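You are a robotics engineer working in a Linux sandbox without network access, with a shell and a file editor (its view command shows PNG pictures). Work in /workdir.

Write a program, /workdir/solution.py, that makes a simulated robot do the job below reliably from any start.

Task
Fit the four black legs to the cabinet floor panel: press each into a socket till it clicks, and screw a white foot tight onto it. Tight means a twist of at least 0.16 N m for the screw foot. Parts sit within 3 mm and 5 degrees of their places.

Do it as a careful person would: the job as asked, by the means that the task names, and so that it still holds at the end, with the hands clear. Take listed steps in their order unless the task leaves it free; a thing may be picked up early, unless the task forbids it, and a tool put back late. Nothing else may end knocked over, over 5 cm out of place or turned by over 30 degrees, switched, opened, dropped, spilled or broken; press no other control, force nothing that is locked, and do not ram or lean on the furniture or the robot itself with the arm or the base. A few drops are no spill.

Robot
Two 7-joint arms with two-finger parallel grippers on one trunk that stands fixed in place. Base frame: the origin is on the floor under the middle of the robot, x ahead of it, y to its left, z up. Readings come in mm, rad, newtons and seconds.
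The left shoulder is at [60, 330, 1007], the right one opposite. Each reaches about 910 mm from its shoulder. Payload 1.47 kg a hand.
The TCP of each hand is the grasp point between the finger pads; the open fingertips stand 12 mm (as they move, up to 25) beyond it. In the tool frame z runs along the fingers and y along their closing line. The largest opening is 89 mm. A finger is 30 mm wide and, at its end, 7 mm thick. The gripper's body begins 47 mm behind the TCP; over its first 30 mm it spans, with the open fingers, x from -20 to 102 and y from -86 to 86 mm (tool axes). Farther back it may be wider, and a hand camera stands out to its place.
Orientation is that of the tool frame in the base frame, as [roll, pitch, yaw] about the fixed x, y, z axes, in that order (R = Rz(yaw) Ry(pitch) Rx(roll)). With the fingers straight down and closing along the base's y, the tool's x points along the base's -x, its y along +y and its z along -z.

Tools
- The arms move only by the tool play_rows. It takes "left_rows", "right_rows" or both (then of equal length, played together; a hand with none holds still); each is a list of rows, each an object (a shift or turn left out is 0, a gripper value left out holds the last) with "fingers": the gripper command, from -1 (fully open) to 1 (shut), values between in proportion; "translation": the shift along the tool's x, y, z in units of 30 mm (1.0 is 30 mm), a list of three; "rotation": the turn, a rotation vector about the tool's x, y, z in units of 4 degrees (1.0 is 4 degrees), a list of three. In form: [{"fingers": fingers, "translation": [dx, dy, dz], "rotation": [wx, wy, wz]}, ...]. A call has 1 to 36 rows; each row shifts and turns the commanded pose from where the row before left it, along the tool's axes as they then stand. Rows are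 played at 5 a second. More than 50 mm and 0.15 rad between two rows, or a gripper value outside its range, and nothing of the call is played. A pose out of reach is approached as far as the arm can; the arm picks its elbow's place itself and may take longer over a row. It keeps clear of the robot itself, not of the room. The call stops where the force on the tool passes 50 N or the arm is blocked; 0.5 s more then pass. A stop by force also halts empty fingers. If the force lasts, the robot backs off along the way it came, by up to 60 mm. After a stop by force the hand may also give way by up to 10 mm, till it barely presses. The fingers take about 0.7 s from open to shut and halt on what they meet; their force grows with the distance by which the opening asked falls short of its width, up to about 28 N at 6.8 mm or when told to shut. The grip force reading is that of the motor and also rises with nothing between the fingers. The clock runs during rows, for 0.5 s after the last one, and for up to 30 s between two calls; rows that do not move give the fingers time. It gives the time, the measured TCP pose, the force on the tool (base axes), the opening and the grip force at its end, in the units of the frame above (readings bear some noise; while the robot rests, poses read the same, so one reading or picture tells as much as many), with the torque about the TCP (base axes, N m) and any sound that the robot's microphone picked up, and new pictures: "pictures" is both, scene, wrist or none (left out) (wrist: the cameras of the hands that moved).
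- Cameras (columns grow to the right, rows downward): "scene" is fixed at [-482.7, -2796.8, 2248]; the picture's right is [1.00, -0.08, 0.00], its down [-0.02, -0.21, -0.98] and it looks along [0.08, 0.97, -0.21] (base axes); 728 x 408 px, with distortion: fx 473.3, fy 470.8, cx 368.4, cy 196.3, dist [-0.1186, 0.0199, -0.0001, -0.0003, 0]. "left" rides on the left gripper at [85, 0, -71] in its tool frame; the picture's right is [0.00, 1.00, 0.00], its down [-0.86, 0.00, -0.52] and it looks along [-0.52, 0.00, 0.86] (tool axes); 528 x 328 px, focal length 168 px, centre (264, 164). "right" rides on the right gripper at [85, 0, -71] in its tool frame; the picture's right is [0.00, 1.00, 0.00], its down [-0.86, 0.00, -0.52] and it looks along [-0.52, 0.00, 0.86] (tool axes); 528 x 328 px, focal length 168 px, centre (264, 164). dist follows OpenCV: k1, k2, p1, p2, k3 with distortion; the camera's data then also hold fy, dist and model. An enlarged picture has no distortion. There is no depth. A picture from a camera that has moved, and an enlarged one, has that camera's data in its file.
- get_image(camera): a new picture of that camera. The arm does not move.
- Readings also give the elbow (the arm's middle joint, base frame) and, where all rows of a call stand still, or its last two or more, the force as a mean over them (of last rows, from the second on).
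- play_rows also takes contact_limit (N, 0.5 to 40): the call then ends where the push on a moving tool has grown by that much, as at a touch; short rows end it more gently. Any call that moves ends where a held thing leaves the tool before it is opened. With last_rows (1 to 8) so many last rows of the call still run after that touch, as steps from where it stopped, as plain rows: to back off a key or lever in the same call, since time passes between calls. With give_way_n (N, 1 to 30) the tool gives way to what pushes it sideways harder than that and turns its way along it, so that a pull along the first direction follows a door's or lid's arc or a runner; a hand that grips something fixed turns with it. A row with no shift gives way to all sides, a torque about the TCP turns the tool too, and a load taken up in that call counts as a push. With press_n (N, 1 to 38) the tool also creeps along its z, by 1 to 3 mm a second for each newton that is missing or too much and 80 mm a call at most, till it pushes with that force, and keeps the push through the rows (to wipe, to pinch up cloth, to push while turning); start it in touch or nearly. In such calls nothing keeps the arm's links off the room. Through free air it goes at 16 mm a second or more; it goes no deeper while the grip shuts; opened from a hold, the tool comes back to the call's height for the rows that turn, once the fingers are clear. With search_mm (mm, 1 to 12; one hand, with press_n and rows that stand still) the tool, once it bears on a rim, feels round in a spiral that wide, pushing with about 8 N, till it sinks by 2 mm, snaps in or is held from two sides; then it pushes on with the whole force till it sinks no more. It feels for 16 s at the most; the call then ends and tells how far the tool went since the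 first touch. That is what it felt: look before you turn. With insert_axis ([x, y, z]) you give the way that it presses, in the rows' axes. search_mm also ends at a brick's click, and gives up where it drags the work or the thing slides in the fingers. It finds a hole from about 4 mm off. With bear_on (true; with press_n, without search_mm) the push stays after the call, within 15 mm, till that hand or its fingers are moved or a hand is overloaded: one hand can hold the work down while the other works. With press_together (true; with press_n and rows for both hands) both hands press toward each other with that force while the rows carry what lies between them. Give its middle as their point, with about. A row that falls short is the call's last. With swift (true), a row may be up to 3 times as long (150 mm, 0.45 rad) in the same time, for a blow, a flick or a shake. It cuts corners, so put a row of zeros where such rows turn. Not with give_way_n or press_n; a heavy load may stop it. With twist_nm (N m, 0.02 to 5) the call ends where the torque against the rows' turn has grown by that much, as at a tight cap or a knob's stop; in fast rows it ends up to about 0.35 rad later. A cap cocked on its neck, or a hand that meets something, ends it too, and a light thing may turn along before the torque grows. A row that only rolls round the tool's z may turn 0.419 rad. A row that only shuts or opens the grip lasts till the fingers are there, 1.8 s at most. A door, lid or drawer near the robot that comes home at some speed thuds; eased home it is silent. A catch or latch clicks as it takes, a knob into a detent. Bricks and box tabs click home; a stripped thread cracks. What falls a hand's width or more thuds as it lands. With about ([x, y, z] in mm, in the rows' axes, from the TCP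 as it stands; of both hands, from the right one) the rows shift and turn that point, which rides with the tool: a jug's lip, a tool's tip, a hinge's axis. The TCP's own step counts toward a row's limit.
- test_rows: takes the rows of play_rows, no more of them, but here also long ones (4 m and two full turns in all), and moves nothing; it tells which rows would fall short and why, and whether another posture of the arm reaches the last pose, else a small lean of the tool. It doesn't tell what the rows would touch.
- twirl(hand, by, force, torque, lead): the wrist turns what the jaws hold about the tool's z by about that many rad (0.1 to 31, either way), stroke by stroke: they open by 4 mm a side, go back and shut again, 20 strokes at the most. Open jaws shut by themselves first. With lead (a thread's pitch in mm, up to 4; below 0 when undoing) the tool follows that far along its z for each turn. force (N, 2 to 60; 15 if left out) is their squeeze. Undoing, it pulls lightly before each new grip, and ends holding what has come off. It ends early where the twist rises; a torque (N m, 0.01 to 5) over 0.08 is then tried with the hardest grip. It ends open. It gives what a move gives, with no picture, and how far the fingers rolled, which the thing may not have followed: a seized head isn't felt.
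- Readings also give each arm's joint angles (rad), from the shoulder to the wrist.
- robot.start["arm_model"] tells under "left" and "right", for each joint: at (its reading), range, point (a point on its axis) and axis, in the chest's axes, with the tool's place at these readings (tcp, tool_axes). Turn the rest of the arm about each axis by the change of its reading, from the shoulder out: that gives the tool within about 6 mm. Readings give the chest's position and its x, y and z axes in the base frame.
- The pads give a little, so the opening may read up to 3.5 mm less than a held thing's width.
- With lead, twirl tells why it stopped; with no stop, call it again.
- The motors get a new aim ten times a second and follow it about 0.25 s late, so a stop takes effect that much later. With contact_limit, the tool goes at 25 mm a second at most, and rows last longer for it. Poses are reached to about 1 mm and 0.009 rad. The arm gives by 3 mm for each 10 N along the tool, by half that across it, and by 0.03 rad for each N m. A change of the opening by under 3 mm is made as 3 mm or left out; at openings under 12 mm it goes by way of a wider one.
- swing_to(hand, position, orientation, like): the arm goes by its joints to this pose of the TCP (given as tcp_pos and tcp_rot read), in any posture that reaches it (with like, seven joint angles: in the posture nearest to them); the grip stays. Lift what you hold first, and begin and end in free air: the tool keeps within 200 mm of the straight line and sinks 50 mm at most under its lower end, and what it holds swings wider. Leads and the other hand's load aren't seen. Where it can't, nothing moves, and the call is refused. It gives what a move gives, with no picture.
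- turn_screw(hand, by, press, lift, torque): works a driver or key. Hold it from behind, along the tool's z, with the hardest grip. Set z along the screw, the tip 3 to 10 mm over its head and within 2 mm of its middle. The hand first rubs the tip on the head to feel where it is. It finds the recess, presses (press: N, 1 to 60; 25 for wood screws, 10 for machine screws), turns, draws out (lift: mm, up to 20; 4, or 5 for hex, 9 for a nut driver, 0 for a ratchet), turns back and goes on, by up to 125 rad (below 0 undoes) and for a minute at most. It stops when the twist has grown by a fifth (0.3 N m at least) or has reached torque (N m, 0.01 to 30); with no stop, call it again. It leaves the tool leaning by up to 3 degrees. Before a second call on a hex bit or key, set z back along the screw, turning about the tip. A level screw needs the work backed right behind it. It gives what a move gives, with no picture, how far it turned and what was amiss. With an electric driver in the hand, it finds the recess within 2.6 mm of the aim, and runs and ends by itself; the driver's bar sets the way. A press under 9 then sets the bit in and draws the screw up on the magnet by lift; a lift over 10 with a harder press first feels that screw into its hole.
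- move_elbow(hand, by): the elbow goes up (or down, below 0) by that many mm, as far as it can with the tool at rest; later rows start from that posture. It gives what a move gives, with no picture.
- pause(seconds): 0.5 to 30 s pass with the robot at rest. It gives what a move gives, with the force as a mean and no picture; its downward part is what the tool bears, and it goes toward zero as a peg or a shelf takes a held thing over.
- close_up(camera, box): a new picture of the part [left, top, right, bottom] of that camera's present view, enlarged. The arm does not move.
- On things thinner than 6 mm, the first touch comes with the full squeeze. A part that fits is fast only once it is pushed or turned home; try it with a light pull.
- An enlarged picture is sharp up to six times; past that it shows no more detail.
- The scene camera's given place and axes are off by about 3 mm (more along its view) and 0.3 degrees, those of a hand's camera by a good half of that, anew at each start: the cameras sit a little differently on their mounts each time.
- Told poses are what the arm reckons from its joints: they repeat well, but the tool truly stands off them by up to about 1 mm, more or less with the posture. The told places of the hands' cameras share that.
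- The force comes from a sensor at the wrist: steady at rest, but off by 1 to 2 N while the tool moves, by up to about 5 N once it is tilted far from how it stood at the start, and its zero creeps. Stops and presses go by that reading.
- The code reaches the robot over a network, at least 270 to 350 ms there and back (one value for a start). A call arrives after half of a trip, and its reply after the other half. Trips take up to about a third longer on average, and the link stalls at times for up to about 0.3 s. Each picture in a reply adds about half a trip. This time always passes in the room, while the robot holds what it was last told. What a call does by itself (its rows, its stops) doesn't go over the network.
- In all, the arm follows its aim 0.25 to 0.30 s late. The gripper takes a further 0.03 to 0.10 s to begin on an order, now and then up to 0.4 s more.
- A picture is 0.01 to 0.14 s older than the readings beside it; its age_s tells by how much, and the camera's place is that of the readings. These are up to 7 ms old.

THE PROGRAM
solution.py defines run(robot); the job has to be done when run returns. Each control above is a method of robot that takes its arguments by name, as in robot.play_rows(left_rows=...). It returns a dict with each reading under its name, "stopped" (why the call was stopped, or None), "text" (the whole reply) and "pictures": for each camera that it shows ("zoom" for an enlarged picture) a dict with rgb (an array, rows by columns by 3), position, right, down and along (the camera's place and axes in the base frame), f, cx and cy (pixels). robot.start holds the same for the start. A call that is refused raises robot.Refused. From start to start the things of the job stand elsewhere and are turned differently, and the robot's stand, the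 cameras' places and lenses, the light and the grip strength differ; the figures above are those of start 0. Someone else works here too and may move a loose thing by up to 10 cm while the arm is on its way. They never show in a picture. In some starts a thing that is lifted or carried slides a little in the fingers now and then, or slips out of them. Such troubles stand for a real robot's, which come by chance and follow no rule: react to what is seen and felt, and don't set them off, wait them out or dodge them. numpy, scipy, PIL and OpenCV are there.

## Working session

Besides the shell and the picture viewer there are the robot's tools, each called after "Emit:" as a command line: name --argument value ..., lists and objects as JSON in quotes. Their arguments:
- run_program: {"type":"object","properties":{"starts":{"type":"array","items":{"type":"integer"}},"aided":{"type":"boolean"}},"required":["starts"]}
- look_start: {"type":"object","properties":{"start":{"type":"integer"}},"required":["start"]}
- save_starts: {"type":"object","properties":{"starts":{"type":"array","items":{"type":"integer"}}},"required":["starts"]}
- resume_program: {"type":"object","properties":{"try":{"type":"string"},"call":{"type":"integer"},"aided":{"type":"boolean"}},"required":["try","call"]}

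Start 0 reads:
t: 0.0
left_tcp_pos: [421.6, 191.0, 1007.8]
left_tcp_rot: [-3.141, 0.0, 3.141]
left_force: [0.0, 0.0, 0.0]
left_torque: [0.0, 0.0, 0.0]
left_grip_width: 88.7
left_grip_force: 0.1
left_joint angles: [0.668, -0.312, -0.269, 2.229, -0.087, 1.216, -2.698]
left_elbow: [36.0, 366.9, 1301.2]
right_tcp_pos: [336.1, -620.6, 1059.6]
right_tcp_rot: [3.141, 0.004, -3.141]
right_force: [0.0, 0.0, 0.0]
right_torque: [0.0, 0.0, 0.0]
right_grip_width: 88.7
right_grip_force: 0.1
right_joint angles: [-0.963, -0.269, 0.131, 2.053, 0.038, 1.356, 2.297]
right_elbow: [49.7, -303.1, 1303.0]
chest position: [-0.1, 0.0, 1007.0]
chest axes: [[1.0, -0.0002, 0.0], [0.0002, 1.0, 0.0], [0.0, 0.0, 1.0]]
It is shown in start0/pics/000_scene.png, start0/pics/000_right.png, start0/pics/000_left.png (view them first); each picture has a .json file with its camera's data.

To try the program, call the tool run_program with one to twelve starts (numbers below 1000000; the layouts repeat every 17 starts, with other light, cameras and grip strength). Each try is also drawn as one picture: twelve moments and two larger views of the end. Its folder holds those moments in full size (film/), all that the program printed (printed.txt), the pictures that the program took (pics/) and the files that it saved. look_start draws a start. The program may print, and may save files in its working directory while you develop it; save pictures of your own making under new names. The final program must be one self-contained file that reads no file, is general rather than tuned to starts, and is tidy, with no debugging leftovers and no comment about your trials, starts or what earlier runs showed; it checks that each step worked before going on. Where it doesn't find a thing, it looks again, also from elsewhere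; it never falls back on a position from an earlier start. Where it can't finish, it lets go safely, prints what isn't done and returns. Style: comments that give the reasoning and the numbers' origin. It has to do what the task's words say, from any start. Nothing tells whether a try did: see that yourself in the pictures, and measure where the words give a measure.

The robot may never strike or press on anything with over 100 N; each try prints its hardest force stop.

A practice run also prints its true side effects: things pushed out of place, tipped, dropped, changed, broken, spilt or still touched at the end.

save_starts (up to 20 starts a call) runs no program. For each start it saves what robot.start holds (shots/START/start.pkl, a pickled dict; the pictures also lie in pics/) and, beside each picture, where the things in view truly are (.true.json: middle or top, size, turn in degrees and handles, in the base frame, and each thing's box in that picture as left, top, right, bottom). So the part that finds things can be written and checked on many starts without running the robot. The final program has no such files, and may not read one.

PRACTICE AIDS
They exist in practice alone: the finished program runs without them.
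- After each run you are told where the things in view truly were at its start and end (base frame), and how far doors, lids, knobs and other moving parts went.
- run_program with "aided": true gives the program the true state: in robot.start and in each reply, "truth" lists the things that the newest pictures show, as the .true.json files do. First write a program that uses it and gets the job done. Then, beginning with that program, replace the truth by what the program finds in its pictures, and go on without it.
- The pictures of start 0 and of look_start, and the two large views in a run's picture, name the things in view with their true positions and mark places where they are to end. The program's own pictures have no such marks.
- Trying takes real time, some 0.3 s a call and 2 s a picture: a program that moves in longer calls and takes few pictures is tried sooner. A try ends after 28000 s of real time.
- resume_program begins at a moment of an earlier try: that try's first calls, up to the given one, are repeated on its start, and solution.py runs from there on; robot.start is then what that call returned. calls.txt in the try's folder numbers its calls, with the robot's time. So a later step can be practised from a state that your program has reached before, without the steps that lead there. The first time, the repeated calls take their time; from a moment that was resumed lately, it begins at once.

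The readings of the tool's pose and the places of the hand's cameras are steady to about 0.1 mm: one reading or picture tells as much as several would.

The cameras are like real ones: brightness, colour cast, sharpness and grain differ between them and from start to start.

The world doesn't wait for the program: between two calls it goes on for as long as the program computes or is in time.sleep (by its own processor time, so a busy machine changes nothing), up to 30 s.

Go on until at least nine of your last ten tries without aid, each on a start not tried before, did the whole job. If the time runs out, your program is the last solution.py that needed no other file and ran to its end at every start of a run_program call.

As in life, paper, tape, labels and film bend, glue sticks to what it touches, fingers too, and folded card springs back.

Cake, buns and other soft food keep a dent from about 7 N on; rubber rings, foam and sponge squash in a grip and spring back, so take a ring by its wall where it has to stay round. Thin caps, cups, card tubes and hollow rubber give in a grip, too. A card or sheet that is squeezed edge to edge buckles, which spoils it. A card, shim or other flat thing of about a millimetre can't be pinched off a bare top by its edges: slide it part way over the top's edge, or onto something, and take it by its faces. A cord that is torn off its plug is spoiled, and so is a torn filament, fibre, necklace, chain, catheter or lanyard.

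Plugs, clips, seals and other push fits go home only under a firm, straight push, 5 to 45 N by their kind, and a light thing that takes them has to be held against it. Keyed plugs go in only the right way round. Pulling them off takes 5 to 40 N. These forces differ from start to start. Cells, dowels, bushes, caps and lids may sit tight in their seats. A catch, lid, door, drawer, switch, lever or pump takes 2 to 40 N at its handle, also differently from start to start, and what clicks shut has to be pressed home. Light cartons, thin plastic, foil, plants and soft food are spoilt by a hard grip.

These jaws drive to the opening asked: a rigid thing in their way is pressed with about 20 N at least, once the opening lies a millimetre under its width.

```bash
cd /workdir; ls -laR . | head -50; cat start0/pics/*.json; nproc; python3 -c "import cv2, scipy, numpy; print(cv2.__version__, scipy.__version__, numpy.__version__)"
```

```text
.:
total 16
drwxr-xr-x  4 agent agent 4096 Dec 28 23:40 .
drwxr-xr-x 22 root  root  4096 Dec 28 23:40 ..
drwxr-xr-x  2 agent agent 4096 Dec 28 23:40 pics
drwxr-xr-x  3 agent agent 4096 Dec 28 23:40 start0

./pics:
total 8
drwxr-xr-x 2 agent agent 4096 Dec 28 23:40 .
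drwxr-xr-x 4 agent agent 4096 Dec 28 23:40 ..

./start0:
total 12
drwxr-xr-x 3 agent agent 4096 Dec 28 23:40 .
drwxr-xr-x 4 agent agent 4096 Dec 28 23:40 ..
drwxr-xr-x 2 agent agent 4096 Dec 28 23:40 pics

./start0/pics:
total 888
drwxr-xr-x 2 agent agent   4096 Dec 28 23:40 .
drwxr-xr-x 3 agent agent   4096 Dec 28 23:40 ..
-rw-r--r-- 1 agent agent    193 Jan  1  1970 000_left.json
-rw-r--r-- 1 agent agent 222975 Jan  1  1970 000_left.png
-rw-r--r-- 1 agent agent    194 Jan  1  1970 000_right.json
-rw-r--r-- 1 agent agent 242937 Jan  1  1970 000_right.png
-rw-r--r-- 1 agent agent    278 Jan  1  1970 000_scene.json
-rw-r--r-- 1 agent agent 414157 Jan  1  1970 000_scene.png
{"position": [337.1, 190.0, 1078.6], "right": [-0.0001, 1.0, 0.0008], "down": [0.8561, -0.0003, 0.5166], "along": [0.5166, 0.0008, -0.8562], "f": 168.5, "cx": 264.0, "cy": 164.0, "age_s": 0.04}{"position": [251.1, -621.0, 1130.2], "right": [0.0008, 1.0, 0.0015], "down": [0.8546, -0.0014, 0.5192], "along": [0.5192, 0.0009, -0.8546], "f": 168.5, "cx": 264.0, "cy": 164.0, "age_s": 0.035}{"position": [-482.7, -2796.8, 2248.0], "right": [0.9966, -0.083, 0.0], "down": [-0.0177, -0.2131, -0.9769], "along": [0.0811, 0.9735, -0.2138], "f": 473.3, "cx": 368.4, "cy": 196.3, "fy": 470.8, "dist": [-0.1186, 0.0199, -0.0001, -0.0003, 0], "model": "radial", "age_s": 0.087}2
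4.12.0 1.16.1 2.3.5
```

View /workdir/start0/pics/000_scene.png

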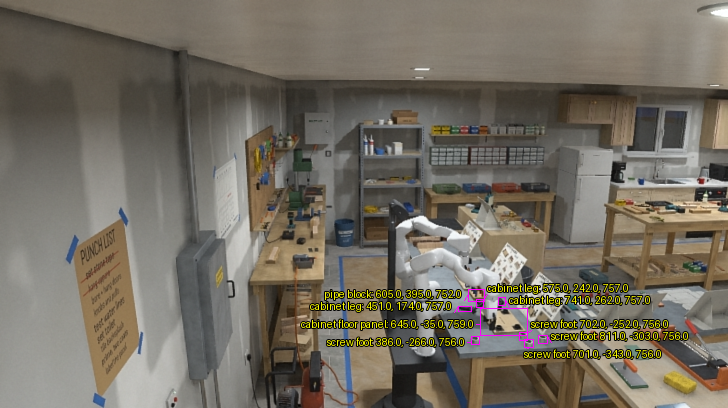

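View /workdir/start0/pics/000_right.png

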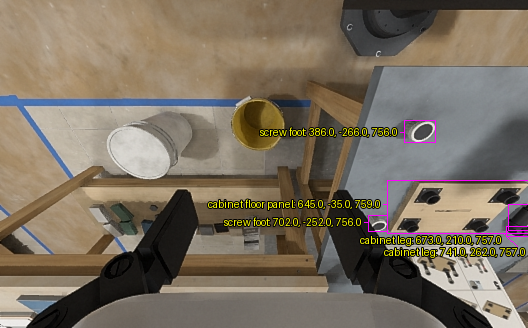

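View /workdir/start0/pics/000_left.png

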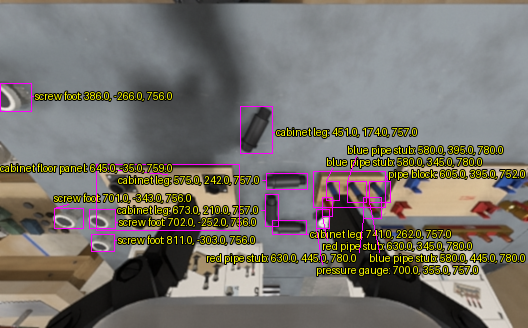

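Emit:
save_starts --starts '[0,1,2,3,4,5,6,7,8,9,10,11,12,13,14,15,16]'

```text
shots/0: start.pkl, pics/000_scene.true.json, pics/000_right.true.json, pics/000_left.true.json
shots/1: start.pkl, pics/000_scene.true.json, pics/000_right.true.json, pics/000_left.true.json
shots/2: start.pkl, pics/000_scene.true.json, pics/000_right.true.json, pics/000_left.true.json
shots/3: start.pkl, pics/000_scene.true.json, pics/000_right.true.json, pics/000_left.true.json
shots/4: start.pkl, pics/000_scene.true.json, pics/000_right.true.json, pics/000_left.true.json
shots/5: start.pkl, pics/000_scene.true.json, pics/000_right.true.json, pics/000_left.true.json
shots/6: start.pkl, pics/000_scene.true.json, pics/000_right.true.json, pics/000_left.true.json
shots/7: start.pkl, pics/000_scene.true.json, pics/000_right.true.json, pics/000_left.true.json
shots/8: start.pkl, pics/000_scene.true.json, pics/000_right.true.json, pics/000_left.true.json
shots/9: start.pkl, pics/000_scene.true.json, pics/000_right.true.json, pics/000_left.true.json
shots/10: start.pkl, pics/000_scene.true.json, pics/000_right.true.json, pics/000_left.true.json
shots/11: start.pkl, pics/000_scene.true.json, pics/000_right.true.json, pics/000_left.true.json
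shots/12: start.pkl, pics/000_scene.true.json, pics/000_right.true.json, pics/000_left.true.json
shots/13: start.pkl, pics/000_scene.true.json, pics/000_right.true.json, pics/000_left.true.json
shots/14: start.pkl, pics/000_scene.true.json, pics/000_right.true.json, pics/000_left.true.json
shots/15: start.pkl, pics/000_scene.true.json, pics/000_right.true.json, pics/000_left.true.json
shots/16: start.pkl, pics/000_scene.true.json, pics/000_right.true.json, pics/000_left.true.json
```

```bash
cd /workdir; ls -R shots/0; cat shots/0/pics/000_left.true.json; echo; cat shots/0/pics/000_scene.true.json; python3 -c "
import pickle
d=pickle.load(open('shots/0/start.pkl','rb'))
for k,v in d.items():
    if k=='pictures':
        for c,p in v.items(): print(c,{a:(b if a!='rgb' else b.shape) for a,b in p.items()})
    else: print(k,v)
"
```

```text
shots/0:
pics
start.pkl

shots/0/pics:
000_left.json
000_left.png
000_left.true.json
000_right.json
000_right.png
000_right.true.json
000_scene.json
000_scene.png
000_scene.true.json
{"time_s": 0.0, "things": [{"name": "cabinet leg", "centre": [673.0, 210.0, 757.0], "size": [37.0, 37.0, 94.0], "yaw": -102.0, "tilt": 93, "foot_top_z": [733.0, 781.0], "box": [265, 194, 278, 226]}, {"name": "cabinet leg", "centre": [575.0, 242.0, 757.0], "size": [37.0, 37.0, 94.0], "yaw": 91.0, "tilt": 93, "foot_top_z": [737.0, 778.0], "box": [266, 173, 307, 189]}, {"name": "cabinet leg", "centre": [451.0, 174.0, 757.0], "size": [37.0, 37.0, 94.0], "yaw": 152.0, "tilt": 93, "foot_top_z": [737.0, 778.0], "box": [240, 106, 272, 153]}, {"name": "cabinet leg", "centre": [741.0, 262.0, 757.0], "size": [37.0, 37.0, 94.0], "yaw": 7.0, "tilt": 93, "foot_top_z": [733.0, 781.0], "box": [272, 220, 306, 234]}, {"name": "screw foot", "centre": [702.0, -252.0, 756.0],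 "size": [48.0, 48.0, 32.0], "yaw": -53.0, "tilt": 0, "foot_top_z": [740.0, 772.0], "box": [89, 209, 115, 228]}, {"name": "screw foot", "centre": [386.0, -266.0, 756.0], "size": [48.0, 48.0, 32.0], "yaw": 145.0, "tilt": 0, "foot_top_z": [740.0, 772.0], "box": [0, 83, 31, 111]}, {"name": "screw foot", "centre": [811.0, -303.0, 756.0], "size": [48.0, 48.0, 32.0], "yaw": 71.0, "tilt": 0, "foot_top_z": [740.0, 772.0], "box": [91, 234, 114, 251]}, {"name": "screw foot", "centre": [701.0, -343.0, 756.0], "size": [48.0, 48.0, 32.0], "yaw": 12.0, "tilt": 0, "foot_top_z": [740.0, 772.0], "box": [54, 208, 83, 228]}, {"name": "blue pipe stub", "centre": [580.0, 345.0, 780.0], "size": [17.0, 17.0, 71.0], "yaw": -90.0, "tilt": 0, "foot_top_z": [745.0, 816.0], "box": [326, 181, 339, 200]}, {"name": "blue pipe stub", "centre": [580.0, 395.0, 780.0], "size": [17.0, 17.0, 71.0], "yaw": -90.0, "tilt": 0, "foot_top_z": [745.0, 816.0], "box": [347, 181, 366, 202]}, {"name": "red pipe stub", "centre": [630.0, 345.0, 780.0], "size": [17.0, 17.0, 71.0], "yaw": -90.0, "tilt": 0, "foot_top_z": [745.0, 816.0], "box": [322, 197, 332, 216]}, {"name": "pipe block", "centre": [605.0, 395.0, 752.0], "size": [144.0, 94.0, 25.0], "yaw": -90.0, "tilt": 0, "foot_top_z": [740.0, 765.0], "box": [313, 171, 385, 207]}, {"name": "blue pipe stub", "centre": [580.0, 445.0, 780.0], "size": [17.0, 17.0, 71.0], "yaw": -90.0, "tilt": 0, "foot_top_z": [745.0, 816.0], "box": [369, 181, 390, 202]}, {"name": "red pipe stub", "centre": [630.0, 445.0, 780.0], "size": [17.0, 17.0, 71.0], "yaw": -90.0, "tilt": 0, "foot_top_z": [745.0, 816.0], "box": [363, 197, 381, 218]}, {"name": "pressure gauge", "centre": [700.0, 355.0, 757.0], "size": [42.0, 42.0, 35.0], "yaw": -90.0, "tilt": 0, "foot_top_z": [740.0, 775.0], "box": [316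, 209, 329, 228]}, {"name": "cabinet floor panel", "centre": [645.0, -35.0, 759.0], "size": [305.0, 210.0, 38.0], "yaw": -90.0, "tilt": 0, "foot_top_z": [740.0, 778.0], "box": [96, 164, 239, 230]}]}
{"time_s": 0.0, "things": [{"name": "cabinet leg", "centre": [673.0, 210.0, 757.0], "size": [37.0, 37.0, 94.0], "yaw": -102.0, "tilt": 93, "foot_top_z": [733.0, 781.0]}, {"name": "cabinet leg", "centre": [575.0, 242.0, 757.0], "size": [37.0, 37.0, 94.0], "yaw": 91.0, "tilt": 93, "foot_top_z": [737.0, 778.0], "box": [476, 299, 483, 307]}, {"name": "cabinet leg", "centre": [451.0, 174.0, 757.0], "size": [37.0, 37.0, 94.0], "yaw": 152.0, "tilt": 93, "foot_top_z": [737.0, 778.0], "box": [458, 306, 471, 311]}, {"name": "cabinet leg", "centre": [741.0, 262.0, 757.0], "size": [37.0, 37.0, 94.0], "yaw": 7.0, "tilt": 93, "foot_top_z": [733.0, 781.0], "box": [498, 297, 505, 305]}, {"name": "screw foot", "centre": [702.0, -252.0, 756.0], "size": [48.0, 48.0, 32.0], "yaw": -53.0, "tilt": 0, "foot_top_z": [740.0, 772.0], "box": [519, 332, 527, 340]}, {"name": "screw foot", "centre": [386.0, -266.0, 756.0], "size": [48.0, 48.0, 32.0], "yaw": 145.0, "tilt": 0, "foot_top_z": [740.0, 772.0], "box": [471, 336, 479, 344]}, {"name": "screw foot", "centre": [811.0, -303.0, 756.0], "size": [48.0, 48.0, 32.0], "yaw": 71.0, "tilt": 0, "foot_top_z": [740.0, 772.0], "box": [538, 335, 547, 343]}, {"name": "screw foot", "centre": [701.0, -343.0, 756.0], "size": [48.0, 48.0, 32.0], "yaw": 12.0, "tilt": 0, "foot_top_z": [740.0, 772.0], "box": [524, 339, 533, 347]}, {"name": "blue pipe stub", "centre": [580.0, 345.0, 780.0], "size": [17.0, 17.0, 71.0], "yaw": -90.0, "tilt": 0, "foot_top_z": [745.0, 816.0]}, {"name": "blue pipe stub", "centre": [580.0, 395.0, 780.0], "size": [17.0, 17.0, 71.0], "yaw": -90.0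, "tilt": 0, "foot_top_z": [745.0, 816.0]}, {"name": "red pipe stub", "centre": [630.0, 345.0, 780.0], "size": [17.0, 17.0, 71.0], "yaw": -90.0, "tilt": 0, "foot_top_z": [745.0, 816.0]}, {"name": "pipe block", "centre": [605.0, 395.0, 752.0], "size": [144.0, 94.0, 25.0], "yaw": -90.0, "tilt": 0, "foot_top_z": [740.0, 765.0], "box": [468, 289, 484, 301]}, {"name": "blue pipe stub", "centre": [580.0, 445.0, 780.0], "size": [17.0, 17.0, 71.0], "yaw": -90.0, "tilt": 0, "foot_top_z": [745.0, 816.0]}, {"name": "red pipe stub", "centre": [630.0, 445.0, 780.0], "size": [17.0, 17.0, 71.0], "yaw": -90.0, "tilt": 0, "foot_top_z": [745.0, 816.0]}, {"name": "pressure gauge", "centre": [700.0, 355.0, 757.0], "size": [42.0, 42.0, 35.0], "yaw": -90.0, "tilt": 0, "foot_top_z": [740.0, 775.0]}, {"name": "cabinet floor panel", "centre": [645.0, -35.0, 759.0], "size": [305.0, 210.0, 38.0], "yaw": -90.0, "tilt": 0, "foot_top_z": [740.0, 778.0], "box": [480, 308, 527, 335]}]}stopped None
text t: 0.0
left_tcp_pos: [421.6, 191.0, 1007.8]
left_tcp_rot: [-3.141, 0.0, 3.141]
left_force: [0.0, 0.0, 0.0]
left_torque: [0.0, 0.0, 0.0]
left_grip_width: 88.7
left_grip_force: 0.1
left_joint angles: [0.668, -0.312, -0.269, 2.229, -0.087, 1.216, -2.698]
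left_elbow: [36.0, 366.9, 1301.2]
right_tcp_pos: [336.1, -620.6, 1059.6]
right_tcp_rot: [3.141, 0.004, -3.141]
right_force: [0.0, 0.0, 0.0]
right_torque: [0.0, 0.0, 0.0]
right_grip_width: 88.7
right_grip_force: 0.1
right_joint angles: [-0.963, -0.269, 0.131, 2.053, 0.038, 1.356, 2.297]
right_elbow: [49.7, -303.1, 1303.0]
chest position: [-0.1, 0.0, 1007.0]
chest axes: [[1.0, -0.0002, 0.0], [0.0002, 1.0, 0.0], [0.0, 0.0, 1.0]]
t 0.0
left_tcp_pos [421.6, 191.0, 1007.8]
left_tcp_rot [-3.141, 0.0, 3.141]
left_force [0.0, 0.0, 0.0]
left_torque [0.0, 0.0, 0.0]
left_grip_width 88.7
left_grip_force 0.1
left_joint angles [0.668, -0.312, -0.269, 2.229, -0.087, 1.216, -2.698]
left_elbow [36.0, 366.9, 1301.2]
right_tcp_pos [336.1, -620.6, 1059.6]
right_tcp_rot [3.141, 0.004, -3.141]
right_force [0.0, 0.0, 0.0]
right_torque [0.0, 0.0, 0.0]
right_grip_width 88.7
right_grip_force 0.1
right_joint angles [-0.963, -0.269, 0.131, 2.053, 0.038, 1.356, 2.297]
right_elbow [49.7, -303.1, 1303.0]
chest position [-0.1, 0.0, 1007.0]
chest axes [[1.0, -0.0002, 0.0], [0.0002, 1.0, 0.0], [0.0, 0.0, 1.0]]
scene {'position': array([ -482.7, -2796.8,  2248. ]), 'right': array([ 0.9966, -0.083 ,  0.    ]), 'down': array([-0.0177, -0.2131, -0.9769]), 'along': array([ 0.0811,  0.9735, -0.2138]), 'f': 473.3, 'cx': 368.4, 'cy': 196.3, 'fy': 470.8, 'dist': array([-1.186e-01,  1.990e-02, -1.000e-04, -3.000e-04,  0.000e+00]), 'model': 'radial', 'age_s': 0.087, 'rgb': (408, 728, 3)}
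right {'position': array([ 251.1, -621. , 1130.2]), 'right': array([8.0e-04, 1.0e+00, 1.5e-03]), 'down': array([ 0.8546, -0.0014,  0.5192]), 'along': array([ 0.5192,  0.0009, -0.8546]), 'f': 168.5, 'cx': 264.0, 'cy': 164.0, 'age_s': 0.035, 'rgb': (328, 528, 3)}
left {'position': array([ 337.1,  190. , 1078.6]), 'right': array([-1.e-04,  1.e+00,  8.e-04]), 'down': array([ 8.561e-01, -3.000e-04,  5.166e-01]), 'along': array([ 5.166e-01,  8.000e-04, -8.562e-01]), 'f': 168.5, 'cx': 264.0, 'cy': 164.0, 'age_s': 0.04, 'rgb': (328, 528, 3)}
arm_model {'left': {'at': [0.66898, -0.31224, -0.26843, 2.22913, -0.08692, 1.21597, -2.6981], 'range': [[-3.05433, 3.05433], [-2.02458, 2.05949], [-3.05433, 3.05433], [-0.05236, 3.15905], [-3.05433, 3.05433], [-1.65806, 3.10669], [-3.05433, 3.05433]], 'point': [[60.0, 330.0, 0.0], [60.0, 330.0, 0.0], [-10.6, 385.8, 278.8], [35.8, 366.9, 294.4], [353.0, 223.7, 247.6], [353.0, 223.7, 247.6], [421.6, 191.1, 150.6]], 'axis': [[0.0, 0.0, -1.0], [0.6202, 0.7844, 0.0], [0.241, -0.1905, -0.9517], [0.4001, 0.9129, -0.0815], [-0.8469, 0.4022, 0.3479], [0.429, 0.9033, -0.0001], [0.0004, -0.0001, 1.0]], 'slides': [False, False, False, False, False, False, False], 'tcp': [421.6, 191.1, 0.8], 'tool_axes': [[-1.0, -0.0001, 0.0004], [-0.0001, 1.0, 0.0001], [-0.0004, 0.0001, -1.0]]}, 'right': {'at': [-0.96325, -0.26948, 0.13125, 2.05216, 0.03822, 1.3556, 2.2972], 'range': [[-3.05433, 3.05433], [-2.02458, 2.05949], [-3.05433, 3.05433], [-0.05236, 3.15905], [-3.05433, 3.05433], [-1.65806, 3.10669], [-3.05433, 3.05433]], 'point': [[60.0, -330.0, 0.0], [60.0, -330.0, 0.0], [15.5, -266.0, 282.4], [49.8, -303.2, 296.3], [285.1, -563.9, 299.2], [285.1, -563.9, 299.2], [335.8, -620.6, 202.3]], 'axis': [[0.0, 0.0, 1.0], [0.8211, 0.5708, 0.0], [-0.1519, 0.2185, 0.9639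], [0.742, 0.6695, -0.0348], [0.6491, -0.7304, -0.2124], [0.7479, 0.6639, 0.0026], [0.0027, 0.0008, -1.0]], 'slides': [False, False, False, False, False, False, False], 'tcp': [336.2, -620.5, 52.5], 'tool_axes': [[-1.0, 0.0004, -0.0027], [0.0004, 1.0, 0.0008], [0.0027, 0.0008, -1.0]]}}
```

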